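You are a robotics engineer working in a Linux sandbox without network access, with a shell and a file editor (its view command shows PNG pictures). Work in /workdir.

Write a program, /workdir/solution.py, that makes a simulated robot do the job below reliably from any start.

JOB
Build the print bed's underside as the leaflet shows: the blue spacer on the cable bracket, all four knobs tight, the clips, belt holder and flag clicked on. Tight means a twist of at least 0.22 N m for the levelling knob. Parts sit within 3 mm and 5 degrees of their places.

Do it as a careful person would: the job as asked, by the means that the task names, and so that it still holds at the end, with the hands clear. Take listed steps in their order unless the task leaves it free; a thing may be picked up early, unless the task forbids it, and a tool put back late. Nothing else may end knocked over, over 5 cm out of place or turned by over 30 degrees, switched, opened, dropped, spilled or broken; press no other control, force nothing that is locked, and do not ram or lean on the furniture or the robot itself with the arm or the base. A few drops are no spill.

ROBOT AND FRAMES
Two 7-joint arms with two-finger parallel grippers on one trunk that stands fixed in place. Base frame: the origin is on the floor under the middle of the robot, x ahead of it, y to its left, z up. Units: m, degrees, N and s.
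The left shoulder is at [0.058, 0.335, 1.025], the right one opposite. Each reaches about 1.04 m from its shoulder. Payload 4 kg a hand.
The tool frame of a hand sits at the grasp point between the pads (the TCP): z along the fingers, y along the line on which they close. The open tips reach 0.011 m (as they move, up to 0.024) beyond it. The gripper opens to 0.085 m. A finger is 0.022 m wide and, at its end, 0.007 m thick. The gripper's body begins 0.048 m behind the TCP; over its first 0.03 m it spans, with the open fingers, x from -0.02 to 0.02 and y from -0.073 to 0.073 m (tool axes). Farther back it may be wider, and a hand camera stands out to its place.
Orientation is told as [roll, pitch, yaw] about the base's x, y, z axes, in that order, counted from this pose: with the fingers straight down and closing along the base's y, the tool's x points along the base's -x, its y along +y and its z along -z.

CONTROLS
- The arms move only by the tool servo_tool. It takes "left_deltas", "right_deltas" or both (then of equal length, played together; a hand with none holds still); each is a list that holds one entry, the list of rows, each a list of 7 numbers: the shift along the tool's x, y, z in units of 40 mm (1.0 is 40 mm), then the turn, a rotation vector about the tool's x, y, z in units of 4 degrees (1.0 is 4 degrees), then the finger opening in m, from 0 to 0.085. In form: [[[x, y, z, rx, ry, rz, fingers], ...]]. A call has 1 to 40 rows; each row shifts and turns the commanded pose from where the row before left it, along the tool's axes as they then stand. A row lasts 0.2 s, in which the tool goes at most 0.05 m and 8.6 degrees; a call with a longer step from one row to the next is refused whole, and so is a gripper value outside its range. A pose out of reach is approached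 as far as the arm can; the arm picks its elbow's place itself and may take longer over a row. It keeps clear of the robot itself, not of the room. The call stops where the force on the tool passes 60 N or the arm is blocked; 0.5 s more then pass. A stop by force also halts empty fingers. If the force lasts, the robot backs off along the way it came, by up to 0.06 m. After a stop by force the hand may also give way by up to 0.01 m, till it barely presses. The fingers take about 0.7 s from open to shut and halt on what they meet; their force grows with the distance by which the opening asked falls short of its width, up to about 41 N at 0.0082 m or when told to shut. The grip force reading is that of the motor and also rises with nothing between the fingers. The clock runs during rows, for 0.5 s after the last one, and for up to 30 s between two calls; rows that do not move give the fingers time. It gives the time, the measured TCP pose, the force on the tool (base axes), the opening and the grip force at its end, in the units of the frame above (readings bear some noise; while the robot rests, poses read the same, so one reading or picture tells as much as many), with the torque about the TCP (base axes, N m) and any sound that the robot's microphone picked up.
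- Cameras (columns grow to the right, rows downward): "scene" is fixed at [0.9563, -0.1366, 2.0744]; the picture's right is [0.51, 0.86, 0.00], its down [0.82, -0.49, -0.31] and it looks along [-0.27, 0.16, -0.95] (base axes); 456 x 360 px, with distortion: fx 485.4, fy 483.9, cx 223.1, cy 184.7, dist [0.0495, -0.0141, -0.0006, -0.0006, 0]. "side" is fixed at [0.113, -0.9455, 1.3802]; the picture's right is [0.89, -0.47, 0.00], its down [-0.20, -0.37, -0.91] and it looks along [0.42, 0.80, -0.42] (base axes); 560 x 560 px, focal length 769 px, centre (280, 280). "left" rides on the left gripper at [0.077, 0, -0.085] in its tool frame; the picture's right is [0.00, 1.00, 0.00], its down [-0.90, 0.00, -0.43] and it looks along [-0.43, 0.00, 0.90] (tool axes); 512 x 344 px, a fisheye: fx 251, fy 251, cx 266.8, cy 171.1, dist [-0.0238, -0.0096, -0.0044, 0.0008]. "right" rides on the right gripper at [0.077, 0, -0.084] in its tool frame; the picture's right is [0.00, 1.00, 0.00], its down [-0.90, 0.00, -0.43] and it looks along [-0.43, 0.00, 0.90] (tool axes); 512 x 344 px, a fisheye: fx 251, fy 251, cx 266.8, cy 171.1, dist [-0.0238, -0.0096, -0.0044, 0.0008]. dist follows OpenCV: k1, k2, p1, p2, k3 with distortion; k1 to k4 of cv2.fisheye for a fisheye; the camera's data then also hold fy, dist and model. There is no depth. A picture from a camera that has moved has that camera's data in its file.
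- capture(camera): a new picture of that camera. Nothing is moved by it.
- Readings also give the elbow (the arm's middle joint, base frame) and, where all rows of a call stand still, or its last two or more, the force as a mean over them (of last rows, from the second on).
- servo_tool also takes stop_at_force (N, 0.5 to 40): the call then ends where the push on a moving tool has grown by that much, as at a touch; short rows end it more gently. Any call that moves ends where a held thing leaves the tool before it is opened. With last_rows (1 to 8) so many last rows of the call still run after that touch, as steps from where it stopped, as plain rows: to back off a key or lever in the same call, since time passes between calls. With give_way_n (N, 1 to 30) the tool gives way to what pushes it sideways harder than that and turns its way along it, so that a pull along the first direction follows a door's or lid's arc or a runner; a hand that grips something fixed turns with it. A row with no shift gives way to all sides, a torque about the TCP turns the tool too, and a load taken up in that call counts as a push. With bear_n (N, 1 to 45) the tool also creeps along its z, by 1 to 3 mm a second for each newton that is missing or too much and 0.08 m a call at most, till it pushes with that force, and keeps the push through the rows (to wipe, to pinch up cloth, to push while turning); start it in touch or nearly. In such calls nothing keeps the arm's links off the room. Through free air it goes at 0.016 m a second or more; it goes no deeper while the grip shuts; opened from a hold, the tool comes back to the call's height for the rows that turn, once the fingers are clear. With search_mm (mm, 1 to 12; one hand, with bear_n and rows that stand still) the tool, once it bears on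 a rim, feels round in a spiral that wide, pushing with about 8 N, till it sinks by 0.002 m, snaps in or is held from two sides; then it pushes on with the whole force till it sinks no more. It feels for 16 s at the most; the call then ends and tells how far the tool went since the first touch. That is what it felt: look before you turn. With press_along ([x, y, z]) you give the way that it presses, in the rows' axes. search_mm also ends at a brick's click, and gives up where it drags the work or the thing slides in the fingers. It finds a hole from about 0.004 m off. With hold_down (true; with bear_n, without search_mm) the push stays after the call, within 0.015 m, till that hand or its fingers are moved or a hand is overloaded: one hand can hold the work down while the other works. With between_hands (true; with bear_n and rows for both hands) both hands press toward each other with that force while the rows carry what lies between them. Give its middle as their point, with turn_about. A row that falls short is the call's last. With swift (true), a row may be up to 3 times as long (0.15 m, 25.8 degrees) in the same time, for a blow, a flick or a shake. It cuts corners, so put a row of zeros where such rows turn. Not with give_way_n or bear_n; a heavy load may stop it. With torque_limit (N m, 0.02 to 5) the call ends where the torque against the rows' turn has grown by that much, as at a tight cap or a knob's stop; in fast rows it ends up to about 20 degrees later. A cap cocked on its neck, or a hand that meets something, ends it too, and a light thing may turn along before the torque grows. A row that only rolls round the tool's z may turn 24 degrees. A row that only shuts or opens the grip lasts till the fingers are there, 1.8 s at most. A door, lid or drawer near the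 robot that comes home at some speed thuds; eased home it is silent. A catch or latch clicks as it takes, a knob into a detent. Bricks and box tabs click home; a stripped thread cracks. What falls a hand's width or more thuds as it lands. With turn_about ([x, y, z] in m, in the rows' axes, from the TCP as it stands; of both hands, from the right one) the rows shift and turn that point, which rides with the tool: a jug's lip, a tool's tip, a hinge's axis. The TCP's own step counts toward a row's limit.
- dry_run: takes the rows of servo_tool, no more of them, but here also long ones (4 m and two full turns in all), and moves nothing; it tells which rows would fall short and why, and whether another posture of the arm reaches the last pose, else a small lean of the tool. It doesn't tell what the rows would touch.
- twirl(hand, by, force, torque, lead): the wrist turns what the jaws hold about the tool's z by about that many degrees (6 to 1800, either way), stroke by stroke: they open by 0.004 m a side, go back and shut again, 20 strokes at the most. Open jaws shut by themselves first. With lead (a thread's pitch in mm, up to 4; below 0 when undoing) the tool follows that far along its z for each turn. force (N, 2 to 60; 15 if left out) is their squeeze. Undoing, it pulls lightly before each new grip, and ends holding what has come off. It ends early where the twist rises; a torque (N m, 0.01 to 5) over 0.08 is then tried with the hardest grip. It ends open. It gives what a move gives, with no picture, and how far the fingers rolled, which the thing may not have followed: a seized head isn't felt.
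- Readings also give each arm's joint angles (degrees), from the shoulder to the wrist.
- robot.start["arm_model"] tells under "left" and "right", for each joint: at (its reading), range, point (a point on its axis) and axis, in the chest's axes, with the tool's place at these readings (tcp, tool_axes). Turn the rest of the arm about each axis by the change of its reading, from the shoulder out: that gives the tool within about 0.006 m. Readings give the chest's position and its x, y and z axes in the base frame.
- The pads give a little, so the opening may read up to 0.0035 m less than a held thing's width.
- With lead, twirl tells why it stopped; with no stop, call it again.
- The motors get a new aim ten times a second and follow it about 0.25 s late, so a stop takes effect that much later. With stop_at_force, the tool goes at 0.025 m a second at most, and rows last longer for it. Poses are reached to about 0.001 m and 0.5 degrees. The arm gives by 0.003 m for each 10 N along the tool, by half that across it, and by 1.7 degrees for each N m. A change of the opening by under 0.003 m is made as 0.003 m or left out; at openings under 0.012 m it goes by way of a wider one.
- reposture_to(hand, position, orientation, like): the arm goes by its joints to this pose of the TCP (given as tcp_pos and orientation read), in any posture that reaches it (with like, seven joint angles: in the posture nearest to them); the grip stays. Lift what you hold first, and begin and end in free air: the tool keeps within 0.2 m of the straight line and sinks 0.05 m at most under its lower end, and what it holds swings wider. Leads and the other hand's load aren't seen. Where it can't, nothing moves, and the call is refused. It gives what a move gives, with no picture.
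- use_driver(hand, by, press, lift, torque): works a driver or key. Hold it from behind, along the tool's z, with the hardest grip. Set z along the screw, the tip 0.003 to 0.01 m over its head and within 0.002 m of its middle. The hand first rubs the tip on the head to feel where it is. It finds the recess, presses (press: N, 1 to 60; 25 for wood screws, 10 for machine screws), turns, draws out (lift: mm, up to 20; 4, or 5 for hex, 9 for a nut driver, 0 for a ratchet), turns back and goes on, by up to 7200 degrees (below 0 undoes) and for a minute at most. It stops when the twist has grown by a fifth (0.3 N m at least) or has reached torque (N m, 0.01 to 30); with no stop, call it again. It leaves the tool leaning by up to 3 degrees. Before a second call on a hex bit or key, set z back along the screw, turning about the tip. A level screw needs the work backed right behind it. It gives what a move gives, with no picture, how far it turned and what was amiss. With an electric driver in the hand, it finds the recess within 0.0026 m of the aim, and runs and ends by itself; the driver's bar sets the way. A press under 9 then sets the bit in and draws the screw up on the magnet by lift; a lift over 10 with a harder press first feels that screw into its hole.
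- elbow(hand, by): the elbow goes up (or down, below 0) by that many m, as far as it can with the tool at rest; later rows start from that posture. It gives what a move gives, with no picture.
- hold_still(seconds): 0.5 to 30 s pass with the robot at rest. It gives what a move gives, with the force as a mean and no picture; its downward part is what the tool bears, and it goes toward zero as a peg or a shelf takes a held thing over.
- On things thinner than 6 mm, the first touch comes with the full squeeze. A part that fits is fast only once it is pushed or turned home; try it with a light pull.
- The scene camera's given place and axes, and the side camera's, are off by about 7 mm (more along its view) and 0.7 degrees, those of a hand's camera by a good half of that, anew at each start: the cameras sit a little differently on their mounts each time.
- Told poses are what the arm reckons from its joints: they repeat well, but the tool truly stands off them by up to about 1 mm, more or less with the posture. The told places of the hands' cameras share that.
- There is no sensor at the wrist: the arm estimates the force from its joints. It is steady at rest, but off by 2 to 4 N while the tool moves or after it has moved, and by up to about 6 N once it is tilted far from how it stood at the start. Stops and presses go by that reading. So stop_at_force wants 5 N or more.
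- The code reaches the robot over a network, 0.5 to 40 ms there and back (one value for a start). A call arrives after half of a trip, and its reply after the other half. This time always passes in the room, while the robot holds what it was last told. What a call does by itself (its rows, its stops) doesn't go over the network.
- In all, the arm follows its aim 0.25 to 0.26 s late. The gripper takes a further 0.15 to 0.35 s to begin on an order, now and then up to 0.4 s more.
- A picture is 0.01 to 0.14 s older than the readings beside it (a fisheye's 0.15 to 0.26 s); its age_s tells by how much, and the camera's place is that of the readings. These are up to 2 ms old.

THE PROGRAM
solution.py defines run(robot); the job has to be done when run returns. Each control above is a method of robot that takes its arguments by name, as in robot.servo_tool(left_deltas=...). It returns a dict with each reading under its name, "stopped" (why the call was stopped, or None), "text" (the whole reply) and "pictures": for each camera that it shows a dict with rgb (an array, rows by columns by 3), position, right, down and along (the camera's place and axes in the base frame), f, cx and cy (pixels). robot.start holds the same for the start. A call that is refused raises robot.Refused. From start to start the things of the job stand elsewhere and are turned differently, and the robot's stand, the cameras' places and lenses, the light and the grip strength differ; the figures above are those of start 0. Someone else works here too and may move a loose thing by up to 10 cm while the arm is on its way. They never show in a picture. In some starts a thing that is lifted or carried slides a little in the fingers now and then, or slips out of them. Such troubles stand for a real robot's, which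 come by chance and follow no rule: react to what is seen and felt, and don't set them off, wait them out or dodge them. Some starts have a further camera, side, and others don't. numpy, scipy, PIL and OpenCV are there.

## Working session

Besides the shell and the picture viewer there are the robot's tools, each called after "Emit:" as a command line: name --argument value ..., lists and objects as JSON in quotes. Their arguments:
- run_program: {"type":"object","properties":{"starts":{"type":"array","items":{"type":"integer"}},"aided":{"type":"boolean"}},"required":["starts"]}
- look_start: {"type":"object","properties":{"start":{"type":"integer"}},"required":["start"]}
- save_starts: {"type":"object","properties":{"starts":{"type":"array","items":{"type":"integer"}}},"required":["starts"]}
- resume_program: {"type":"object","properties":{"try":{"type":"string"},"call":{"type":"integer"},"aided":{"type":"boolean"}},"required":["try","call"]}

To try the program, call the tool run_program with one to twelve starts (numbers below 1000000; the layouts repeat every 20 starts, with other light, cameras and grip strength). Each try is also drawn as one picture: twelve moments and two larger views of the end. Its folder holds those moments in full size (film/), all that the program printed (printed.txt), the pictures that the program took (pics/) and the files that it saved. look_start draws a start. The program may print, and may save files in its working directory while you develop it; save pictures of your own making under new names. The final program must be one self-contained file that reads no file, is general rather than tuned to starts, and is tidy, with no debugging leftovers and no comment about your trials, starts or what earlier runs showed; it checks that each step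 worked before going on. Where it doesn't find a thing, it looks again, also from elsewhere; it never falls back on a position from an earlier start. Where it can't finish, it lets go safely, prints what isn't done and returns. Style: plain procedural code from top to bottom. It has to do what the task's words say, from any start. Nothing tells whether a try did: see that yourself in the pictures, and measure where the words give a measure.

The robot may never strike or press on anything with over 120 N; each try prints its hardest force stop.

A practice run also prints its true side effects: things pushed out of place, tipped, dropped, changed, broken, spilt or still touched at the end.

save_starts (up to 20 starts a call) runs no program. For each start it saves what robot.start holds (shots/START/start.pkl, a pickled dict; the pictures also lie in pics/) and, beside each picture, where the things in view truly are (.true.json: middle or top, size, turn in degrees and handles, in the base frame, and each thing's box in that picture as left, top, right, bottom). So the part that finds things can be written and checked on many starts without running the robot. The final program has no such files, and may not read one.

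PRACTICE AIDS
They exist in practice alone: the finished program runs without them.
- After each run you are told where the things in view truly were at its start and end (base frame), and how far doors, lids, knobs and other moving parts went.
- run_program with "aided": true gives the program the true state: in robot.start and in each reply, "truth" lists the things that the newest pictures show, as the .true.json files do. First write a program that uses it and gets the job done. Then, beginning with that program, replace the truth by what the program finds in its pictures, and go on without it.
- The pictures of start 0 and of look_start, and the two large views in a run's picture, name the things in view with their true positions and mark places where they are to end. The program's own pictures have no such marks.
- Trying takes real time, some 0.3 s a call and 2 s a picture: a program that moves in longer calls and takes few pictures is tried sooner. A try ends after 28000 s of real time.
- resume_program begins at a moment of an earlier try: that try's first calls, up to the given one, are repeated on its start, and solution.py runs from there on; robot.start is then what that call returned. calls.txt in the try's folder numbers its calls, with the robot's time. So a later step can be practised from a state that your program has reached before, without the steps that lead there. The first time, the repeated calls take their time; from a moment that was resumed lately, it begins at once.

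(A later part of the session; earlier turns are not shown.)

```bash
cd /workdir && cat src/d_motion.py src/e_find.py
```

```text
# ---------------------------------------------------------------- moving the arms

SIDE = {"left": 1, "right": -1}
WRIST_TO_TCP = 0.3095
ARM_REACH = 0.726
TWIST_RANGE = (18, 295)     # of a hand's camera, away from pointing at its shoulder, within the last joint's range
CAMERA_PLACE, CAMERA_VIEW = np.array([0.077, 0, -0.085]), np.array([-0.43, 0, 0.903])


def call(job, control, **arguments):
    try:
        reply = getattr(job["robot"], control)(**arguments)
    except job["robot"].Refused as refusal:
        raise Setback(f"the robot refused: {refusal}")
    job["now"] = {**job["now"], **reply}
    job["heard"] += str(reply.get("heard", ""))
    dev_call(job, control, arguments, reply)  #DEV
    return reply


def tool_pose(job, hand):
    return frame(job["now"][hand + "_tcp_pos"], turn(*job["now"][hand + "_orientation"]) @ FINGERS_DOWN)


def hand_axes(yaw, pitch=0.0, roll=0.0):
    return turn(roll, pitch, yaw) @ FINGERS_DOWN


def stretch(job, hand, pose):
    return length(apply(pose, -WRIST_TO_TCP * UP) - job["shoulder"][hand])


def bearing_to(job, hand, pose):
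    x, y, _ = apply(pose, -WRIST_TO_TCP * UP) - job["shoulder"][hand]
    return np.degrees(np.arctan2(y, x))


def twist(job, hand, pose):
    return SIDE[hand] * (yaw_of(pose[:3, :3] @ FINGERS_DOWN) - bearing_to(job, hand, pose)) % 360


def reachable(job, hand, pose):
    return stretch(job, hand, pose) <= ARM_REACH and TWIST_RANGE[0] <= twist(job, hand, pose) <= TWIST_RANGE[1]


def leaned(job, hand, pose, pivot, limit=ARM_REACH):
    """The pose, leaned about the pivot toward the shoulder as far as the arm's reach needs it."""
    axis = np.cross(pivot - job["shoulder"][hand], UP)
    for angle in np.arange(0, 45, 0.5):
        leaning = frame(pivot, spin(axis / length(axis) * angle)) @ frame(-pivot) @ pose
        if stretch(job, hand, leaning) <= limit:
            break
    return leaning


def way_between(job, hand, start, goal, step):
    """Poses on a straight line to the goal. The hand turns the way round that its last joint allows."""
    rough = 160 - job["now"][hand + "_joint angles"][6]
    twists = [rough + wrap(twist(job, hand, start) - rough), twist(job, hand, goal)]
    yaws = [bearing_to(job, hand, pose) + SIDE[hand] * t for pose, t in zip((start, goal), twists)]
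    if length(spin_of(start[:3, :3].T @ goal[:3, :3])) < 15:
        yaws[1] = yaws[0] + wrap(yaws[1] - yaws[0])
    leans = [spin_of(pose[:3, :3] @ hand_axes(yaw).T) for pose, yaw in zip((start, goal), yaws)]
    swing = np.hypot(yaws[1] - yaws[0], length(leans[1] - leans[0]))
    count = int(np.ceil(max(length(goal[:3, 3] - start[:3, 3]) / step, swing / 7.8, 1)))
    limit = max(ARM_REACH, stretch(job, hand, start), stretch(job, hand, goal)) + 0.001
    poses = []
    for share in np.arange(1, count + 1) / count:
        place = start[:3, 3] + share * (goal[:3, 3] - start[:3, 3])
        axes = spin(leans[0] + share * (leans[1] - leans[0])) @ hand_axes(yaws[0] + share * (yaws[1] - yaws[0]))
        poses.append(leaned(job, hand, frame(place, axes), place, limit))
    return poses


def rows_through(poses, start, opening):
    rows = []
    for last, pose in zip([start, *poses], poses):
        change = inverse(last) @ pose
        shift, turning = change[:3, 3], spin_of(change[:3, :3])
        only_rolls = length(shift) < 1e-6 and length(turning[:2]) < 1e-3
        count = int(max(length(shift) / 0.049, length(turning) / (23.9 if only_rolls else 8.5))) + 1
        for k in range(count):
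            row = np.r_[spin(turning * k / count).T @ shift / 0.04, turning / 4] / count
            rows.append([*row.round(5).tolist(), opening])
    return rows


def play(job, hand, poses, **options):
    """Runs the hand through these poses. Returns why it was stopped, or None.

    The rows go on from the commanded pose, which isn't told. job["aim"] keeps track of it.
    """
    rows, aim = rows_through(poses, job["aim"][hand], job["opening"][hand]), poses[-1]
    for first in range(0, len(rows), 40):
        reply = call(job, "servo_tool", **{hand + "_deltas": [rows[first:first + 40]]}, **options)
        if reply["stopped"]:
            break
    reached = tool_pose(job, hand)
    miss = inverse(aim) @ reached
    shift, turning = miss[:3, 3], spin_of(miss[:3, :3])
    lost_track = reply["stopped"] or "bear_n" in options or length(shift) > 0.003 or length(turning) > 2.5
    job["aim"][hand] = reached if lost_track else aim @ frame(shift * 0.3, spin(turning * 0.3))
    if job["held"] and job["now"][hand + "_finger_gap"] < job["width"] - 0.0046:
        raise Setback("it slipped out of the fingers")
    return reply["stopped"]


def move(job, hand, goal, step=0.035, rest=0, **options):
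    return play(job, hand, way_between(job, hand, job["aim"][hand], goal, step) + [goal] * rest, **options)


def set_fingers(job, hand, opening):
    job["opening"][hand] = opening
    play(job, hand, [job["aim"][hand]] * 2)


def travel(job, hand, goal, height, rest=0):
    """Goes up until the TCP is at this height, across and down to the goal."""
    pace = 0.026 if job["held"] else 0.04
    for _ in range(3):
        poses = [job["aim"][hand]]
        if length((goal - poses[0])[:2, 3]) > 0.004 or length(spin_of(goal[:3, :3].T @ poses[0][:3, :3])) > 6:
            rise, fall = height - poses[0][2, 3], height - goal[2, 3]
            if rise > 0:
                top = raised(poses[0], rise)
                poses += way_between(job, hand, poses[0], leaned(job, hand, top, top[:3, 3]), 0.015)
                poses.append(poses[-1])
            if fall > 0:
                top = raised(goal, fall)
                poses += way_between(job, hand, poses[-1], leaned(job, hand, top, top[:3, 3]), pace)
                poses.append(poses[-1])
            step = 0.012 if fall > 0 else pace
        else:
            step = 0.012
        stopped = play(job, hand, poses[1:] + way_between(job, hand, poses[-1], goal, step) + [goal] * rest)
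        if not stopped and length((tool_pose(job, hand) - goal)[:3, 3]) < 0.003:
            return
        if stopped and "left the tool" not in stopped:
            break
    raise Setback("the hand didn't get where it was to go")


def push(job, hand, force, **options):
    """Presses down with this force. The push leans toward the shoulder, since the loaded arm gives outward."""
    aim = job["aim"][hand]
    inward = (job["shoulder"][hand] - aim[:3, 3]) * [1, 1, 0]
    way = inward / length(inward) * (0 if options else 0.27) - UP
    along = aim[:3, :3].T @ way / length(way)
    return play(job, hand, [aim] * (3 if options else 6), bear_n=force, press_along=along.tolist(), **options)


def view_pose(job, hand, target, distance, yaw, pitch=0.0):
    """The pose from which the hand's camera looks at the target."""
    axes = hand_axes(yaw, pitch)
    return leaned(job, hand, frame(target - axes @ (CAMERA_VIEW * distance + CAMERA_PLACE), axes), target, 0.72)


def ready_pose(job, hand):
    """Drawn back from the table, with all of it in the camera's view."""
    return frame(job["shoulder"][hand] + [0.42, -0.06 * SIDE[hand], 0.0], hand_axes(15 * SIDE[hand], -15))



# ---------------------------------------------------------------- finding things

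def look(job, hand):
    shot = dict(call(job, "capture", camera=hand)["pictures"][hand])
    shot.update(hand=hand, tool=tool_pose(job, hand), gap=job["now"][hand + "_finger_gap"])
    develop(shot, job["mount"][hand])
    dev_shot(shot, job)  #DEV
    return shot


def at_mm(x, y, z):
    return frame(np.array([x, y, z]) / 1000)


def base_pose(job, base):
    return job["bed"] @ BASES[base]


def assembly(job):
    return [(kind, job["bed"] @ place) for kind, place in job["fitted"]]


def all_things(job):
    return [("bed", job["bed"]), *assembly(job), *((kind, pose) for kind, pose, _ in job["loose"])]


def highest(job):
    return max(apply(pose, MODELS[kind]["corners"])[:, 2].max() for kind, pose in all_things(job))


def floor_at(job, point):
    """The height of what a loose part at this point lies on."""
    board = job["bed"][2, 3]
    if point is None:
        return board
    x, y, _ = abs(apply(inverse(job["bed"]), point)) * 1000
    if x < 48 and y < 56 and any(kind == "carriage" for kind, _ in job["fitted"]):
        return board + (CARRIAGE_HEIGHT + 4) / 1000
    return board + BED_TOP / 1000 * (max(x, y) < 90)


def go_free(job, hand, goal, rest=3):
    """Takes the empty hand to a pose, above everything, once the other arm is out of the way."""
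    if job["working"] not in (hand, None):
        park(job)
    job["working"] = hand
    travel(job, hand, goal, highest(job) + 0.042 if job["bed"] is not None else 0.0, rest)


def park(job):
    hand = job["working"]
    if hand:
        go_free(job, hand, ready_pose(job, hand), 0)
        job["working"] = None


def look_at(job, hand, point, distance, turned=30, pitch=-5):
    """A picture of the point, with the camera turned that far from the line to the shoulder."""
    x, y, _ = point - job["shoulder"][hand]
    go_free(job, hand, view_pose(job, hand, point, distance, np.degrees(np.arctan2(y, x)) + SIDE[hand] * turned, pitch))
    return look(job, hand)


def nearer_hand(job, point):
    return min(HANDS, key=lambda hand: length(point - job["shoulder"][hand]) - 0.06 * (hand == job["working"]))


def first_sight_of_bed(job):
    for shift in ([0, 0, 0], [0.08, -0.12, 0.04], [-0.08, 0, 0.1], [0.05, 0.15, 0.05]):
        shots = []
        for hand in HANDS:
            travel(job, hand, shifted(ready_pose(job, hand), np.array(shift) * [1, SIDE[hand], 1]), 0.0, 3)
        for hand in HANDS:
            shot = look(job, hand)
            shot["bed"], shot["support"] = spot_bed(shot)
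            shots += [shot] * (shot["support"] > 0.55)
        if shots:
            job["bed"] = level(max(shots, key=lambda shot: shot["support"])["bed"])
            for hand in HANDS if any(shift) else ():
                travel(job, hand, ready_pose(job, hand), 0.0)
            return shots
    raise GiveUp("the bed can't be seen")


def calibrate_cameras(job):
    """Looks at the bed from three sides with each hand."""
    shots = first_sight_of_bed(job)
    for hand in HANDS[::-1]:
        good = 0
        for turned, pitch in ((190, 25), (110, 12), (30, -10), (70, -5), (150, 20), (230, 15)):
            shot = look_at(job, hand, job["bed"][:3, 3], 0.24, turned, pitch)
            shot["bed"], support = fit_widely(shot, "bed", job["bed"])
            if support < 0.5:
                shot["bed"], support = spot_bed(shot)
            log('calib', hand, round(support, 2))  #DEV
            if support >= 0.5:
                job["bed"], good = level(shot["bed"]), good + 1
                shots.append(shot)
            if good == 3:
                break
        else:
            raise GiveUp("the bed can't be seen well enough")
    job["mount"], job["bed"] = calibrate(shots)
    log('mounts', *[pstr(job["mount"][h]) for h in HANDS], 'bed', pstr(job["bed"]))  #DEV


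def follow(job, shot, base, others=()):
    """Measures the bed or the carriage anew, since the board under them slides easily. None if it isn't there."""
    guess, others = base_pose(job, base), [thing for thing in assembly(job) if thing[0] != base] + list(others)
    slack = [3, 3, 0.4, 0.05, 0.05, 0.6]
    starts = [guess, sweep(shot, base, guess, grid(0.016, 0.001), others)[0]]
    pose, support = max((fit(shot, base, start, start, slack, others, REACHES[2:]) for start in starts),
                        key=lambda found: found[1])
    log('   follow', base, round(support, 2), pstr(pose))  #DEV
    if support < 0.45:
        return None
    job["bed"] = level(pose @ inverse(BASES[base]), job["bed"][2, 3])
    return pose


def find_bed_again(job):
    """Looks at the whole bed, wherever it is now."""
    for turned, distance in ((30, 0.26), (100, 0.3), (170, 0.33)):
        shot = look_at(job, nearer_hand(job, job["bed"][:3, 3]), job["bed"][:3, 3], distance, turned)
        if follow(job, shot, "bed") is not None:
            return
        if any(kind == "carriage" for kind, _ in job["fitted"]):
            found = [pose for _, pose, _ in spot_carriage(shot, job["bed"][2, 3] + 0.01)]
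        else:
            found = [pose for pose, support in [spot_bed(shot)] if support > 0.5]
        if found:
            job["bed"] = level(found[0], job["bed"][2, 3])
            return
    raise GiveUp("the bed can't be seen any more")


def note_loose(job, shot, point, radius):
    """Brings the list of loose parts around this point up to date."""
    placed = [kind for kind, _ in job["fitted"]]
    wanted = [kind for kind in PARTS if placed.count(kind) < [step[0] for step in STEPS].count(kind)]

    def near(kind, pose):
        return length((middle_of(kind, pose) - point)[:2]) < radius

    def in_sight(kind, pose):
        pixels = project(shot, apply(pose, MODELS[kind]["corners"]))
        return in_picture(shot, pixels).all() and shot["clear"][tuple(np.int32(pixels).T[::-1])].all()

    carriages = [thing for thing in job["loose"] if thing[0] == "carriage"]
    found = []
    if "carriage" in wanted and (not carriages or near(*carriages[0][:2])):
        found = spot_carriage(shot, job["bed"][2, 3])
    screens = assembly(job) + [thing[:2] for thing in found or carriages]
    for colour in dict.fromkeys(PARTS[kind]["colour"] for kind in wanted):
        found += spot(shot, colour, lambda at: floor_at(job, at), screens, (point, radius))
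    found = [(kind, pose, merit - 0.2 * (kind != "carriage" and not in_sight(kind, pose)))
             for kind, pose, merit in found if kind in wanted]
    kept = [thing for thing in job["loose"] if not (near(*thing[:2]) and in_sight(*thing[:2]))]
    job["loose"] = []
    for kind, pose, merit in sorted(found + [(k, p, m - 0.1 * near(k, p)) for k, p, m in kept], key=lambda t: -t[2]):
        twins = [other for other in job["loose"] if length(middle_of(kind, pose) - middle_of(*other[:2])) < 0.012
                 or kind == other[0] == "carriage"]
        if merit > 0.3 and not twins:
            job["loose"].append((kind, pose, merit))
    log('   seen', [(k, mm(p[:3, 3]), round(yaw_of(p)), round(tilt_of(p)), round(m, 2)) for k, p, m in found if radius > 0.1 or length((middle_of(k, p) - point)[:2]) < 0.03])  #DEV
    return found


def search_for(job, kind):
    """Looks over the table from more and more places until a part of this kind is in sight."""
    bed = job["bed"][:3, 3]
    side = SIDE[job["working"] or "left"]
    places = [(0, 0.24 * side), (0, -0.24 * side), (0, 0), (0.08, 0.15), (-0.08, 0.15), (-0.08, -0.15), (0.08, -0.15),
              (0, -0.38), (0, 0.38)]
    views = [(bed + [x, y, 0], turned) for turned in (30, 130) for x, y in places]
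    if job["last seen"] is not None:
        views = [(job["last seen"], 30), (job["last seen"], 130)] + views
    for point, turned in views:
        if any(thing[0] == kind and thing[2] > 0.5 for thing in job["loose"]):
            break
        shot = look_at(job, nearer_hand(job, point), point, 0.29, turned, -5 if turned < 90 else 5)
        follow(job, shot, "bed")
        note_loose(job, shot, point, 0.2)
    found = sorted((thing for thing in job["loose"] if thing[0] == kind), key=lambda thing: -thing[2])
    if not found:
        raise GiveUp(f"no {kind} can be found")
    return [pose for _, pose, merit in found if merit > found[0][2] - 0.15]


def forget(job, point):
    job["loose"] = [thing for thing in job["loose"] if length(middle_of(*thing[:2]) - point) > 0.014]


def find_again(job, shot, kind, pose):
    """Measures a loose part anew from close by. None if it isn't there any more."""
    job["last seen"] = middle_of(kind, pose)
    found = [thing for thing in note_loose(job, shot, job["last seen"], 0.09)
             if thing[0] == kind and thing[2] > 0.5 and length(middle_of(*thing[:2]) - job["last seen"]) < 0.014]
    if not found:
        return forget(job, job["last seen"])
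    return max(found, key=lambda thing: thing[2])[1]


def find_in_place(job, shot, kind, base, place):
    """How the part stands against its place, if the picture shows it there or a little above. Otherwise None."""
    pose = follow(job, shot, base, [(kind, base_pose(job, base) @ place)])
    if pose is None:
        raise Setback("the bed isn't where it was")
    expected, best = pose @ place, (0.3, None)
    others = [thing for thing in assembly(job) if thing[0] != kind or length((thing[1] - expected)[:3, 3]) > 0.003]
    for lift in np.arange(0, 0.009, 0.002):
        start = raised(expected, lift)
        found, support = fit(shot, kind, start, start, [0.5, 0.5, 0.7, 0.5, 0.5, 3], others, REACHES[2:])
        log('     lift', mm(lift), round(support, 2), round(coloured_share(shot, kind, found), 2), pstr(inverse(expected) @ found))  #DEV
        if coloured_share(shot, kind, found) > 0.45:
            best = max(best, (support - 20 * lift, inverse(expected) @ found), key=lambda option: option[0])
    log('   check', kind, round(best[0], 2), best[1] is not None and pstr(best[1]))  #DEV
    return best[1]
```

```bash
cd /workdir && cat src/f_grip.py
```

```text
# ---------------------------------------------------------------- choosing a grip

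def grip_on(kind, pose, yaw, pitch, roll=0.0):
    """The pose of the tool that holds the upright part, turned and leaned so against it."""
    part, axes = PARTS[kind], hand_axes(yaw, pitch, roll)
    tips = np.r_[part.get("grip", (0, 0)), part["low"] + 11 * abs(np.sin(np.radians(pitch)))] / 1000
    return pose @ frame(tips - axes[:, 2] * tip_reach(part["width"] / 1000), axes)


def grip_yaws(kind):
    return np.arange(0, 360, 180 if PARTS[kind]["period"] else 15) + PARTS[kind].get("across", 0)


def hand_outline(opening):
    """Points on the fingers, their links, the gripper's body and its camera, in the tool's frame."""
    half, tip = opening * 500, tip_reach(opening) * 1000
    points = [(x, side * (half + out * thick), tip - back) for x in (-11, -5.5, 0, 5.5, 11) for out in (0, 0.5, 1)
              for back, thick in ((0, 7.5), (8, 11), (16, 15), (32, 17)) for side in BOTH]
    points += [(x, side * (half + out), tip - 40) for x in (-18, 0, 18) for out in (0, 15, 30) for side in BOTH]
    points += [(x, y, z) for y in (-24, -8, 8, 24) for x, z in ((-20, -48), (-38, -80), (60, -70), (80, -75), (98, -85))]
    return np.array(points) / 1000


def clearance(tool, opening, things):
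    """How far the hand stays from these things."""
    points, least = apply(tool, hand_outline(opening)), 0.02
    for kind, pose in things:
        corners, local = MODELS[kind]["corners"], apply(inverse(pose), points)
        local = local[((local > corners.min(0) - least) & (local < corners.max(0) + least)).all(1)]
        for solid in MODELS[kind]["solids"] if len(local) else ():
            least = min(least, (local @ solid["normals"].T - solid["offsets"]).max(1).min())
    return least


def crowding(tool, opening, things):
    return max(0.0, 0.004 - clearance(tool, opening, things)) * 8000


def neighbours(job, kind, pose):
    return [thing for thing in all_things(job) if length(middle_of(*thing) - middle_of(kind, pose)) > 0.004]


def plan_grip(job, kind, pose, goal, hands=HANDS):
    """Picks the hand and the grip that reach both the part and its place with the least lean and the most room."""
    part, things, best = PARTS[kind], neighbours(job, kind, pose), {"cost": np.inf}
    width, pose = part["width"] / 1000, level(pose)
    leans = product(range(-16, 37, 4), (0, -5, 5, -10, 10, -15, 15) if kind == "cable bracket" else (0,))
    options = [(abs(pitch) * (1.8 if pitch < 0 else 1) + 2 * abs(roll) + 6 * (hand != job["working"]), hand, pitch, roll)
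               for pitch, roll in leans for hand in hands]
    for cost, hand, pitch, roll in sorted(options):
        if cost > best["cost"]:
            break
        now, higher = twist(job, hand, job["aim"][hand]), width * abs(np.sin(np.radians(roll)))
        takes = {yaw: raised(grip_on(kind, pose, yaw, pitch, roll), higher) for yaw in grip_yaws(kind)}
        takes = {yaw: tool for yaw, tool in takes.items() if reachable(job, hand, raised(tool, 0.015))}
        puts = {yaw: raised(grip_on(kind, goal, yaw, pitch), higher) for yaw in grip_yaws(kind)}
        puts = {yaw: tool for yaw, tool in puts.items()
                if reachable(job, hand, raised(tool, part["entry"] / 1000 + HOVER))}
        if not takes or len(puts) < (7 if kind == "knob" else 1):
            continue
        best_twist = 160 + 110 * SIDE[hand] if kind == "knob" else 180      # a knob then has a long first stroke
        take_cost = {yaw: crowding(tool, width + OPEN_BY, things) for yaw, tool in takes.items()}
        put_cost = {yaw: crowding(tool, width + RELEASE_BY, things) + 0.03 * abs(twist(job, hand, tool) - best_twist)
                    for yaw, tool in puts.items()}
        twists = {yaw: twist(job, hand, tool) for yaw, tool in puts.items()}
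        for take, tool in takes.items():
            taking = twist(job, hand, tool)
            for put in puts if part["period"] < 360 else {take} & set(puts):
                total = cost + take_cost[take] + put_cost[put] + 0.01 * (abs(taking - now) + abs(taking - twists[put]))
                if total < best["cost"]:
                    best = {"cost": total, "hand": hand, "pose": pose, "width": width, "take": tool, "pitch": pitch,
                            "crowding": take_cost[take], "held": inverse(puts[put]) @ goal}
    return best


def same_looks(kind, pose):
    """The poses in which a lying part looks just as it does in this one."""
    _, period = max(RESTS[kind], key=lambda rest: turn(*rest[0])[2] @ pose[2, :3])
    middle = middle_of(kind, pose)
    return [frame(middle, turn(z=yaw)) @ frame(-middle) @ pose for yaw in range(0, 360, max(period, 30))]


def low_grip(kind, pose, axes, ups):
    """The deepest grip round the part's middle that keeps the fingers off the floor, whichever of these ways is up."""
    corners = apply(pose, MODELS[kind]["corners"])
    width, tips = np.ptp(corners @ axes[:, 1]), middle_of(kind, pose) + 0.007 * axes[:, 2]
    for up in ups:
        tips = tips + up * max(0.0, (corners @ up).min() + 0.002 + 0.011 * abs(axes[:, 0] @ up) - tips @ up)
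    return frame(tips - axes[:, 2] * tip_reach(width), axes), width


def plan_shift(job, kind, pose):
    """Picks a grip in which a part that has tipped over can be turned up, by a right angle at the most.

    Where there is none, or where the part stands upright but awkwardly, it picks one to move the part as it lies.
    """
    things, tilt, best = neighbours(job, kind, pose), tilt_of(pose), {"cost": np.inf}
    options = []
    for lying in same_looks(kind, pose):
        sides = [lying[:3, k] for k in np.argsort(-np.ptp(MODELS[kind]["corners"], axis=0)) if abs(lying[2, k]) < 0.1]
        options += [(lying, side, 0) for side in sides]
        if tilt > 10:
            options.append((lying, np.cross(lying[:3, 2], UP) if tilt < 150 else sides[0], min(tilt, 90)))
    for (lying, side, angle), hand, sense, pitch in product(options, HANDS, BOTH, range(-30, 61, 10)):
        cost = 45 * (angle == 0) + 0.3 * abs(pitch - 15) + 6 * (hand != job["working"])
        if cost > best["cost"] or not -30 <= pitch + sense * angle <= 60:
            continue
        turning = spin(side / length(side) * angle)
        axes = hand_axes(np.degrees(np.arctan2(-sense * side[0], sense * side[1])), pitch)
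        take, width = low_grip(kind, lying, axes, [UP, turning.T @ UP])
        if reachable(job, hand, raised(take, 0.015)):
            cost += crowding(take, width + OPEN_BY, things)
            if cost < best["cost"]:
                best = {"cost": cost, "hand": hand, "pose": lying, "width": width, "take": take,
                        "held": inverse(take) @ lying, "turned": turning @ lying[:3, :3]}
    return best


def plan_set_down(job, hand, axes):
    """Picks a free spot and a yaw at which to set the held part down, lying so. Gives the part's pose there."""
    (kind, held), things, best = job["held"], all_things(job), (np.inf, None)
    marks = np.vstack([apply(pose, MODELS[other]["points"]) for other, pose in things])[:, :2]
    heading = axes[:, 2] if 10 < tilt_of(axes) < 150 else axes @ turn(z=PARTS[kind].get("across", 0))[:, 0]
    for spot, yaw in product(job["free spots"], range(0, 360, 20)):
        pose = resting(kind, turn(z=yaw) @ axes, spot, job["bed"][2, 3])
        tool, inward = pose @ inverse(held), (job["shoulder"][hand] - spot)[:2]
        cost = 1500 * max(0.0, 0.05 - length(marks - spot[:2]).min()) + 20 * length(spot - job["aim"][hand][:3, 3])
        cost += 100 * max(0.0, length(inward) - 0.66) + 10 * (1 - (turn(z=yaw) @ heading)[:2] @ inward / length(inward))
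        if cost < best[0] and reachable(job, hand, raised(tool, 0.015)):
            best = min(best, (cost + crowding(tool, job["width"] + RELEASE_BY, things), pose), key=lambda o: o[0])
    if best[1] is None:
        raise GiveUp(f"there is no room to set the {kind} down")
    return best[1]


# ---------------------------------------------------------------- taking a part

def take(job, kind, plan):
    """Grips the part and notes how it sits in the hand."""
    hand, width = plan["hand"], plan["width"]
    job["opening"][hand], job["last seen"] = width + OPEN_BY, middle_of(kind, plan["pose"])
    above = raised(plan["take"], 0.028)
    above = leaned(job, hand, above, above[:3, 3], ARM_REACH + 0.003)
    if job["working"] == hand and length((above - job["aim"][hand])[:2, 3]) < 0.02:
        travel(job, hand, above, job["aim"][hand][2, 3])
    else:
        go_free(job, hand, above, 0)
    for _ in range(2):
        if not move(job, hand, plan["take"], 0.005, 1, stop_at_force=10):
            break
    forget(job, job["last seen"])
    if length((tool_pose(job, hand) - plan["take"])[:3, 3]) > 0.0025:
        raise Setback("the fingers met something on the way down")
    set_fingers(job, hand, 0.0)
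    if not -0.0042 < job["now"][hand + "_finger_gap"] - width < 0.0025:
        raise Setback("the fingers didn't get hold of it")
    miss = plan["take"][:3, :3].T @ (tool_pose(job, hand) - plan["take"])[:3, 3] * [1, 0, 1]
    job["held"], job["width"] = (kind, shifted(plan["held"], -miss)), width
    if kind not in ("bearing", "carriage") and abs(floor_at(job, job["last seen"]) - job["bed"][2, 3]) < 0.001:
        job["free spots"].append(job["last seen"])


def carry(job, hand, goal, rest=3):
    """Takes the held part over everything else."""
    kind, held = job["held"]
    corners = apply(held, MODELS[kind]["corners"])
    below = max(-(corners @ pose[2, :3]).min() for pose in (job["aim"][hand], goal))
    travel(job, hand, goal, highest(job) + 0.009 + below, rest)


def let_go(job, hand):
    job["held"] = None
    set_fingers(job, hand, min(0.085, job["now"][hand + "_finger_gap"] + RELEASE_BY + 0.002))


def set_down(job, hand, axes):
    """Sets the held part down on the board, lying so."""
    kind, held = job["held"]
    pose = job["taken from"] if kind == "carriage" else plan_set_down(job, hand, axes)
    log('  set down', pstr(pose))  #DEV
    carry(job, hand, raised(pose @ inverse(held), 0.014), 0)
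    for _ in range(2):
        move(job, hand, raised(pose @ inverse(held), -0.001), 0.004, stop_at_force=8)
        if height_over(job, hand, pose @ inverse(held)) < 0.003:
            break
    let_go(job, hand)
    job["loose"].append((kind, pose, 0.7))


def shift_part(job, kind, pose):
    """Turns up a part that has tipped over, or moves it to where it can be taken."""
    pose = find_again(job, look_at(job, nearer_hand(job, pose[:3, 3]), middle_of(kind, pose), 0.18), kind, pose)
    if pose is not None:
        plan = plan_shift(job, kind, pose)
        if "hand" not in plan:
            raise GiveUp(f"the {kind} lies out of reach")
        log('  plan shift', plan["hand"], 'cost', round(plan["cost"], 1), pstr(pose), 'take', pstr(plan["take"]))  #DEV
        take(job, kind, plan)
        set_down(job, plan["hand"], plan["turned"])


def fetch(job, kind, goal):
    """Finds a part of this kind, measures it from just above and takes it. Gives the plan of the grip."""
    moved = 0
    for _ in range(12):
        poses = search_for(job, kind)
        plans = [plan_grip(job, kind, pose, goal) for pose in poses if tilt_of(pose) < 10]
        plan = min(plans, key=lambda plan: plan["cost"], default={})
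        if kind in RESTS and ("hand" not in plan or plan["crowding"] > 32 and not moved):
            shift_part(job, kind, plan.get("pose", poses[0]))
            moved += 1
            continue
        if "hand" not in plan:
            raise GiveUp(f"the {kind} lies out of reach")
        hand, above = plan["hand"], raised(plan["take"], 0.1 if kind == "carriage" else 0.055)
        job["opening"][hand] = 0.085 if kind == "carriage" else plan["width"] + OPEN_BY
        go_free(job, hand, leaned(job, hand, above, above[:3, 3]))
        pose = find_again(job, look(job, hand), kind, plan["pose"])
        plan = plan_grip(job, kind, pose, goal, [hand]) if pose is not None and tilt_of(pose) < 10 else {}
        if "hand" in plan:
            log('  plan', hand, 'pitch', plan["pitch"], 'cost', round(plan["cost"], 1), 'take', pstr(plan["take"]))  #DEV
            job["taken from"] = pose
            take(job, kind, plan)
            return plan
    raise GiveUp(f"the {kind} can't be taken")
```

```bash
cd /workdir && cat src/g_fit.py src/z_dev.py o1.py
```

```text
# ---------------------------------------------------------------- putting a part in its place

def measure_held(job, shot):
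    """Measures how the part sits in the fingers. If it shows far from where it was taken, it has slid down."""
    kind, held = job["held"]
    guess, tool = shot["tool"] @ held, shot["tool"]
    about = frame(apply(tool, UP * 0.018), turn(z=yaw_of(tool[:3, :3] @ FINGERS_DOWN)))
    pose, support = fit(shot, kind, guess, about, [0.6, 0.4, 0.15, 0.2, 0.4, 0.4], reaches=REACHES[2:])
    change = inverse(about) @ pose @ inverse(guess) @ about
    log('   held', round(support, 2), pstr(change))  #DEV
    if support > 0.35 and abs(change[0, 3]) < 0.0013 and tilt_of(change) < 1.5:
        pose = small_move(np.r_[change[:3, 3] * 1000, spin_of(change[:3, :3])] * 0.55, about) @ guess
    else:
        best = 0.28
        for tip, drop in product((0, -8, 8, -16, 16), (0, 3, 6, 9)):
            start = small_move(np.array([0, 0, -drop, 0, tip, 0.0]), about) @ guess
            other, support = fit(shot, kind, start, about, [0.3, 0.4, 2, 0.3, 2, 0.4], reaches=REACHES[2:])
            if support - 0.006 * abs(tip) > best:
                pose, best = other, support - 0.006 * abs(tip)
        log('   held slid', round(best, 2), pstr(inverse(about) @ pose @ inverse(guess) @ about))  #DEV
        if best == 0.28:
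            raise Setback("it doesn't sit in the fingers as it should")
    job["held"] = (kind, inverse(tool) @ pose)


def line_up(job, hand, base, place):
    """Brings the held part over its place and looks. Gives the pose of the tool with which the part is home."""
    kind = job["held"][0]
    height = PARTS[kind]["entry"] / 1000 + HOVER
    home = base_pose(job, base) @ place @ inverse(job["held"][1])
    for _ in range(3):
        carry(job, hand, leaned(job, hand, raised(home, height), home[:3, 3], ARM_REACH + 0.006))
        shot = look(job, hand)
        measure_held(job, shot)
        pose = follow(job, shot, base, [(kind, shot["tool"] @ job["held"][1])])
        if pose is None:
            raise Setback("the bed isn't where it was")
        before, home = home, pose @ place @ inverse(job["held"][1])
        if stretch(job, hand, raised(home, height)) > ARM_REACH + 0.008:
            raise Setback("the hand doesn't reach its place with this grip")
        if length((home - before)[:3, 3]) < 0.004:
            break
    return home


def height_over(job, hand, home):
    return (tool_pose(job, hand) - home)[2, 3]


def feel_in(job, hand, home):
    """Lowers the held part into its place, feeling round for it if it meets a rim. Tells whether it is in."""
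    entry = PARTS[job["held"][0]]["entry"] / 1000
    deep = min(entry / 2, 0.008)
    move(job, hand, raised(home, entry + 0.0025), 0.003, 1)
    aim = shifted(home, -0.5 * (tool_pose(job, hand) - home)[:3, 3] * [1, 1, 0])
    move(job, hand, raised(aim, entry + 0.001), 0.003)
    for force in (7, 11):
        move(job, hand, raised(aim, -0.002), 0.004, stop_at_force=force)
        log('   down', force, 'off', mm((tool_pose(job, hand) - home)[:3, 3]), 'entry', mm(entry))  #DEV
        if height_over(job, hand, home) < min(entry / 4, 0.002):
            return True
    if height_over(job, hand, home) > deep / 2:
        push(job, hand, 9, search_mm=2.5)
        log('   searched off', mm((tool_pose(job, hand) - home)[:3, 3]))  #DEV
    return height_over(job, hand, home) < deep and length((tool_pose(job, hand) - home)[:2, 3]) < 0.005


def insert(job, hand, base, place):
    """Gets the held part into its place."""
    for _ in range(3):
        home = line_up(job, hand, base, place)
        if feel_in(job, hand, home):
            return
        kind, held = job["held"]
        early = height_over(job, hand, home) - PARTS[kind]["entry"] / 1000
        if 0.001 < early < 0.008:
            job["held"] = (kind, shifted(held, -early * home[2, :3]))
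        move(job, hand, raised(job["aim"][hand], max(HOVER - early, HOVER)), 0.008)
    raise Setback("it doesn't go into its place")


def snapped(job):
    return "snap" in job["heard"] or "click" in job["heard"]


def click_home(job, hand):
    """Presses harder and harder until the snap is heard."""
    for force in (16, 24, 32, 40, 45):
        if not snapped(job):
            push(job, hand, force)
    move(job, hand, raised(job["aim"][hand], 0.003), 0.002)
    return snapped(job)


# ---------------------------------------------------------------- tightening a knob

def plan_stroke(job, hand, knob, pitches):
    """The lean and the first and last yaw of a long clockwise stroke that the arm can make round the knob."""
    x, y, _ = knob[:3, 3] - job["shoulder"][hand]
    yaws = np.sort(np.degrees(np.arctan2(y, x)) + SIDE[hand] * np.arange(40, 281, 4))[::-1]
    strokes = []
    for pitch in pitches:
        run = []
        for yaw in yaws:
            run = run + [yaw] if reachable(job, hand, grip_on("knob", knob, yaw, pitch)) else []
            if run:
                first = run[max(0, len(run) - 56)]
                strokes.append((first - yaw - 3 * abs(pitch), pitch, first, yaw))
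    if not strokes:
        raise Setback("the hand doesn't reach round the knob")
    return max(strokes)[1:]


def arc(knob, start, end, step):
    """The grips round the knob from one yaw and pitch to another."""
    span = length(np.subtract(end, start))
    count = int(span / (8.4 if start[1] or end[1] else step)) + 1
    return [grip_on("knob", knob, yaw, pitch) for yaw, pitch in np.linspace(start, end, count + 1)[1:]]


def yaw_after(job, hand, last):
    return last + (yaw_of(tool_pose(job, hand)[:3, :3] @ FINGERS_DOWN) - last + 60) % 360 - 60


def turn_stroke(job, hand, knob, pitch, last):
    """Turns the gripped knob clockwise, to the stroke's end or until it is tight. Tells whether it is.

    After a stop by torque the reading is useless, so the twist is then read off short plain steps.
    """
    stopped, high = None, 0
    for _ in range(40):
        yaw = yaw_after(job, hand, last)
        if yaw - last < 3:
            break
        stepping = stopped or job["now"][hand + "_torque"][2] > SNUG
        if stepping:
            stopped = play(job, hand, arc(knob, (yaw, pitch), (max(last, yaw - 7), pitch), 4))
        else:
            stopped = play(job, hand, arc(knob, (yaw, pitch), (last, pitch), 12), torque_limit=0.35)
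        if "crack" in job["heard"]:
            raise GiveUp("a knob's thread has stripped")
        if job["now"][hand + "_finger_gap"] < 0.03:
            raise Setback("the fingers slipped off it")
        torque = job["now"][hand + "_torque"][2]
        high = high + 1 if torque > TIGHT else 0
        if high == 3 or high == 2 and torque > TIGHT + 0.2 or torque > TIGHT + 0.35:
            return True
    return False


def screw_down(job, hand, pitch):
    """Turns the gripped knob, which sits on its screw, stroke by stroke. Tells whether it has come tight."""
    knob = frame((tool_pose(job, hand) @ job["held"][1])[:3, 3])
    seat = job["bed"][2, 3] + KNOB_DOWN / 1000
    last, turned, job["held"] = plan_stroke(job, hand, knob, [pitch])[2], 0.0, None
    while turned < 3400:
        first = yaw_after(job, hand, last)
        tight = turn_stroke(job, hand, raised(knob, -0.0015 * (turned < 300)), pitch, last)
        end = (yaw_after(job, hand, last), pitch)
        turned += first - end[0]
        set_fingers(job, hand, 0.035 + RELEASE_BY)
        if tight:
            log('   tight after', round(turned))  #DEV
            return True
        knob = level(knob, max(seat, knob[2, 3] - (first - end[0]) / 360 * THREAD_PITCH))
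        pitch, first, last = plan_stroke(job, hand, knob, range(0, 33, 4))
        play(job, hand, arc(knob, end, end, 23) + arc(knob, end, (first, pitch), 23))
        set_fingers(job, hand, 0.0)
        if not 0.03 < job["now"][hand + "_finger_gap"] < 0.038:
            raise Setback("the knob isn't on its screw")
    return False


# ---------------------------------------------------------------- the job

def sits_right(kind, off):
    return (off is not None and length(off[:3, 3]) < 0.0022
            and (abs(yaw_of(off)) < 3 or not PARTS[kind]["period"]))


def inspect(job, kind, base, place):
    """Looks at a part's place. Gives how the part stands against it, or None if it isn't there."""
    for turned in (30, 120):
        point = middle_of(kind, base_pose(job, base) @ place)
        shot = look_at(job, nearer_hand(job, point), point, 0.19, turned)
        if follow(job, shot, base) is None:
            find_bed_again(job)
        else:
            off = find_in_place(job, shot, kind, base, place)
            if off is not None:
                return off
    return None


def take_in_place(job, kind, goal, off):
    """Grips a part that is on its place but not home, and brings it there. Gives the plan of the grip."""
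    pose = goal @ level(off)
    plan = plan_grip(job, kind, pose, pose)
    if "hand" not in plan:
        raise GiveUp(f"the {kind} is out of reach")
    plan["held"] = inverse(plan["take"]) @ pose
    take(job, kind, plan)
    if kind != "knob":
        move(job, plan["hand"], goal @ inverse(job["held"][1]), 0.002, stop_at_force=10)
    return plan


def fit_part(job, kind, base, place, off):
    """Puts a part in its place and makes it fast. Gives how it then stands against its place."""
    if off is None:
        rest = place @ at_mm(0, 0, KNOB_ON_TIP - KNOB_DOWN) if kind == "knob" else place
        plan = fetch(job, kind, base_pose(job, base) @ rest)
        job["heard"], job["fast"] = "", False
        insert(job, plan["hand"], base, rest)
    else:
        plan = take_in_place(job, kind, base_pose(job, base) @ place, off)
    hand, job["last seen"] = plan["hand"], (base_pose(job, base) @ place)[:3, 3]
    if kind == "knob":
        job["fast"] = screw_down(job, hand, plan["pitch"])
    else:
        job["fast"] = not PARTS[kind].get("clicks") or click_home(job, hand)
        log('   home off', mm((tool_pose(job, hand) @ job["held"][1] - base_pose(job, base) @ place)[:3, 3]), job["heard"])  #DEV
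        let_go(job, hand)
    above = raised(job["aim"][hand], 0.09 if kind == "carriage" else 0.05)
    move(job, hand, leaned(job, hand, above, above[:3, 3]), 0.012, 3)
    return find_in_place(job, look(job, hand), kind, base, place)


def back_off(job):
    """After a setback: frees the working hand, without dropping what it still holds."""
    hand = job["working"]
    if hand is None:
        return
    if job["held"] and job["now"][hand + "_finger_gap"] > 0.002:
        kind, held = job["held"]
        axes = (tool_pose(job, hand) @ held)[:3, :3]
        rest = max((turn(*rest) for rest, _ in RESTS.get(kind, [((0, 0), 0)])), key=lambda rest: rest[2] @ axes[2])
        try:
            set_down(job, hand, turn(z=yaw_of(axes @ rest.T)) @ rest)
        except (Setback, GiveUp) as trouble:
            print(f"{kind}: {trouble}")
    if job["held"]:
        job["last seen"] = tool_pose(job, hand)[:3, 3] * [1, 1, 0] + UP * job["bed"][2, 3]
    if job["opening"][hand] == 0:
        let_go(job, hand)
    job["held"] = None


def do_step(job, kind, base, place):
    """Fits one part, and tries again until it is seen to sit right and has been felt or heard to be fast."""
    job["last seen"], job["fast"] = None, not PARTS[kind].get("clicks") and kind != "knob"
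    for attempt in range(8):
        try:
            off = inspect(job, kind, base, place) if attempt else None
            if not (job["fast"] and sits_right(kind, off)):
                off = fit_part(job, kind, base, place, off)
            if not (job["fast"] and sits_right(kind, off)):
                raise Setback("it isn't home")
            job["fitted"].append((kind, BASES[base] @ place))
            return
        except Setback as trouble:
            print(f"{kind}: {trouble}; trying again")
            log('  SETBACK', trouble)  #DEV
            back_off(job)
            dev_truth(job, kind)  #DEV
    raise GiveUp(f"the {kind} couldn't be fitted")


HOVER = 0.005                       # a held part is measured this far above where it can first touch
OPEN_BY, RELEASE_BY = 0.018, 0.009  # how much wider than a part the fingers are to take it and to let it go
CARRIAGE_HEIGHT, KNOB_ON_TIP, KNOB_DOWN = 22.0, 31.0, 26.0
THREAD_PITCH = 0.0007
SNUG, TIGHT = 0.3, 0.43             # N m as read, which can be 0.2 more than the knob's twist
BASES = {"bed": np.eye(4), "carriage": at_mm(0, 0, CARRIAGE_HEIGHT)}
STEPS = [
    ("cable bracket", "bed", at_mm(*SCREWS[0], 0)),
    ("blue spacer", "bed", at_mm(*SCREWS[0], 8)),
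    *[("red spacer", "bed", at_mm(*screw, BED_TOP)) for screw in SCREWS[1:]],
    ("carriage", "bed", BASES["carriage"]),
    *[("knob", "bed", at_mm(*screw, KNOB_DOWN)) for screw in SCREWS],
    *[("bearing", "carriage", at_mm(*seat, 5.5)) for seat in SEATS],
    *[("clip", "carriage", at_mm(*seat, 4)) for seat in SEATS],
    ("belt holder", "carriage", at_mm(0, 0, 4)),
    ("flag", "carriage", at_mm(*FLAG_TAB, 4)),
]


def run(robot):
    start = robot.start
    job = {"robot": robot, "now": start, "heard": "", "working": None, "held": None, "last seen": None,
           "bed": None, "fitted": [], "loose": [], "free spots": [], "mount": dict.fromkeys(HANDS, np.eye(4)),
           "opening": dict.fromkeys(HANDS, 0.085),
           "shoulder": {hand: np.add(start["arm_model"][hand]["point"][1], start["chest position"]) for hand in HANDS}}
    job["aim"] = {hand: tool_pose(job, hand) for hand in HANDS}
    try:
        for kind, base, place in dev_steps(job):  #DEV
            log('STEP', len(job["fitted"]), kind, 'call', DEV['n'], 't', job["now"]["time_s"]); dev_save(job)  #DEV
            do_step(job, kind, base, place)  #DEV
        #FINAL calibrate_cameras(job)
        #FINAL for kind, base, place in STEPS:
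        #FINAL     do_step(job, kind, base, place)
    except (GiveUp, Setback) as trouble:
        print("Stopped:", trouble)
        log('GAVE UP', trouble)  #DEV
        back_off(job)
    park(job)
    left = [kind for kind, _, _ in STEPS[len(job["fitted"]):]]
    print("Not fitted: " + ", ".join(left) if left else "All parts are fitted.")

import pickle
LF = open('log.txt', 'w')
DEV = {'n': 0, 'shots': []}


def log(*a):
    LF.write(' '.join(str(x) for x in a) + '\n'); LF.flush()


def mm(v):
    return np.round(np.array(v) * 1000, 1).tolist()


def pstr(P):
    return f"{mm(P[:3,3])} rpy {np.round(Rotation.from_matrix(P[:3,:3]).as_euler('xyz',degrees=True),1).tolist()}"


def dev_call(job, control, a, r):
    DEV['n'] += 1
    if control in ('capture',):
        return
    hs = [h for h in HANDS if h + '_deltas' in a or a.get('hand') == h] or ['left']
    S = job['now']
    extra = {k: v for k, v in r.items() if k not in ('text', 'pictures', 'truth', 'stopped', 'time_s', 'chest position', 'chest axes') and not k.startswith(('left_', 'right_', 'stopped')) and 'allow a turn' not in k}
    opts = {k: v for k, v in a.items() if not k.endswith('_deltas') and k not in ('hand', 'press_along')}
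    for h in hs:
        log(f"  [{DEV['n']}] t{S['time_s']} {h[0]}", '' if control == 'servo_tool' else control, len(a[h + '_deltas'][0]) if h + '_deltas' in a else '', opts or '', mm(S[h + '_tcp_pos']), S[h + '_orientation'], 'F', S[h + '_contact_force'], 'Tz', S[h + '_torque'][2], 'g', round(S[h + '_finger_gap'] * 1000, 1), S[h + '_finger_force'], 'q7', round(S[h + '_joint angles'][6]), 'STOP ' + r['stopped'][:90] if r['stopped'] else '', extra or '')


def dev_shot(shot, job=None):
    shot['n'] = DEV['n']
    log('   shot', DEV['n'], shot['hand'])
    d = {k: v for k, v in shot.items() if k not in ('tone', 'hsv', 'clear', 'rgb')}
    d['png'] = cv2.imencode('.png', shot['rgb'])[1].tobytes()
    if job:
        d['job'] = {k: job.get(k) for k in ('held', 'bed', 'fitted', 'loose', 'mount', 'shoulder')}
    with open('shots.pkl', 'ab') as f:
        pickle.dump(d, f)


def dev_truth(job, *names):
    if 'truth' in job['robot'].start:
        r = call(job, 'capture', camera='scene')
        log('    truth', [(t['name'], t['centre'], t['yaw'], t['tilt']) for t in r.get('truth', []) if any(n.split()[-1] in t['name'] for n in names)])


def dev_save(job):
    with open('states.pkl', 'ab') as f:
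        pickle.dump((DEV['n'], {k: v for k, v in job.items() if k not in ('robot', 'now')}), f)


RESUME = None


def dev_order(job):
    pass


def dev_steps(job):
    if RESUME:
        n, state = pickle.loads(bytes.fromhex(RESUME))
        job.update(state); DEV['n'] = n
    else:
        calibrate_cameras(job)
    dev_order(job)
    return STEPS[len(job['fitted']):]


def dev_order(job):
    k = int(abs(job["mount"]["left"][0, 3]) * 1e7) % 4
    STEPS[:] = STEPS[:6] + STEPS[10:] + [STEPS[6 + k]]
```

```bash
cd /workdir && cat ev.sh sh.sh ld.py tb.py t4.py build.py; ls runs; ls runs/015_start6; nproc
```

```text
#!/bin/bash
# ev.sh RUN fromstep tostep : the events of a run
awk -v a=$2 -v b=$3 '/^STEP/{n=$2} n>=a&&n<=b' runs/$1/log.txt | grep -vE "^  \[|   shot|     lift" | sed -E 's/ rpy / /g; s/, /,/g; s/np.float64//g; s/'"'"'//g; s/ +/ /g; s/-0\.0([],])/0\1/g; s/([0-9])\.0([],])/\1\2/g' | cut -c1-${4:-120}
#!/bin/bash
# sh.sh RUN from to : compact log lines of calls from..to
awk -v a=$2 -v b=$3 '/^  \[[0-9]+\]/{n=substr($1,2)+0} n>=a&&n<=b' runs/$1/log.txt | sed -E "s/, /,/g; s/STOP stopped in row ([0-9]+) \((left|right) hand\): /S\1 /; s/'//g; s/torque_limit/tl/; s/stop_at_force/sf/; s/ +/ /g; s/the torque grew by.*/TQ/; s/np.float64//g" | cut -c1-${4:-135}
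import pickle,cv2,numpy as np
def shots(path):
    out=[]
    with open(path,'rb') as f:
        while True:
            try: d=pickle.load(f)
            except EOFError: return out
            if isinstance(d,dict) and 'png' in d: d['rgb']=cv2.imdecode(np.frombuffer(d.pop('png'),np.uint8),1)
            out.append(d)
import time,pickle
exec(open('src/a_head.py').read()+open('src/b_models.py').read()+open('src/c_vision.py').read())
from ld import shots
np.set_printoptions(suppress=True,linewidth=200)
Z0=.7487
def F(x,y,yaw=0,z=0): return frame([x/1000,y/1000,Z0+z/1000],turn(z=yaw))
B0=F(690,75.4)
KIT=[('cable bracket',F(827,225.5,-90)),('blue spacer',F(777,225.5)),('carriage',F(715,363.8,0,12)),('belt holder',F(636.7,-72.6,90)),('flag',F(636.7,-136.6))]
KIT+=[('red spacer',F(x,225.5)) for x in (635.7,682.8,729.9)]+[('knob',F(x,y)) for x in (700.7,770.7) for y in (-72.6,-142.6)]
KIT+=[('clip',F(*p)) for p in [(636.7,-201.7),(636.6,-271.8),(700.7,-211.8)]]+[('bearing',F(*p,0,1.8)) for p in [(700.7,-272.5),(768.8,-272.5),(768.8,-212.4)]]
def amt(M): return np.round(np.r_[M[:3,3]*1000,spin_of(M[:3,:3])],2)
from v import zoom,gamma,tile
import geo
def over(s,items,P,half,size=400,g=.75,others=()):
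    p=dict(s); C=s['camera']; p.update(position=C[:3,3],right=C[:3,0],down=C[:3,1],along=C[:3,2])
    q=zoom(p,P,half,size); im=gamma(q['rgb'],g).copy()
    for k,M in items:
        idx=edges_in_view(s,k,M,others)
        for u in geo.project(q,apply(M,MODELS[k]['points'][idx])):
            if abs(u).max()<5000: cv2.circle(im,(int(u[0]*16),int(u[1]*16)),12,(0,255,0),-1,cv2.LINE_AA,4)
    return im
exec(open('tb.py').read())
import sys
ims=[];lab=[]
for run,ns in (('014_start1',(34,48,63,89,117,220)),):
    S={s['n']:s for s in shots(f'runs/{run}/shots.pkl')}
    for n in ns:
        s=S[n]; develop(s,s['job']['mount'][s['hand']]); k,h=s['job']['held']; M=s['tool']@h
        P=middle_of(k,M)
        ims+= [over(s,[],P,.028,330),over(s,[(k,M)],P,.028,330)]; lab+=[n,n]
tile(ims,'tmp/a.png',4,lab)
"""build.py [final | RUN STEP]"""
import sys,re,pickle,glob
from ld import shots
src=''.join(open(f).read() for f in sorted(glob.glob('src/[a-y]_*.py')))
if sys.argv[1:]==['final']:
    src=''.join(l.replace('#FINAL ','') for l in src.splitlines(True) if not l.rstrip().endswith('#DEV'))
else:
    src+=open('src/z_dev.py').read()
    if len(sys.argv)>2 and sys.argv[1]!="-":
        st=[s for s in shots(f'runs/{sys.argv[1]}/states.pkl') if len(s[1]['fitted'])==int(sys.argv[2])][0]
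        src=src.replace('RESUME = None',f'RESUME = "{pickle.dumps(st).hex()}"'); print('resume at call',st[0])
    for f in sys.argv[3:]: src+=open(f).read()
open('solution.py','w').write(src); compile(src,'solution.py','exec'); print(len(src.splitlines()),'lines')
002_start0
003_start0
004_start1
005_start1
006_start14
006_start19
006_start3
006_start8
007_start0
008_start0
009_start0
010_start0
011_start0
012_start0
013_start0
014_start0
014_start1
014_start2
014_start4
015_start0
015_start1
015_start2
015_start3
015_start4
015_start5
015_start6
015_start7
calls.txt
film
film.png
log.txt
pics
printed.txt
shots.pkl
solution.py
states.pkl
2
```

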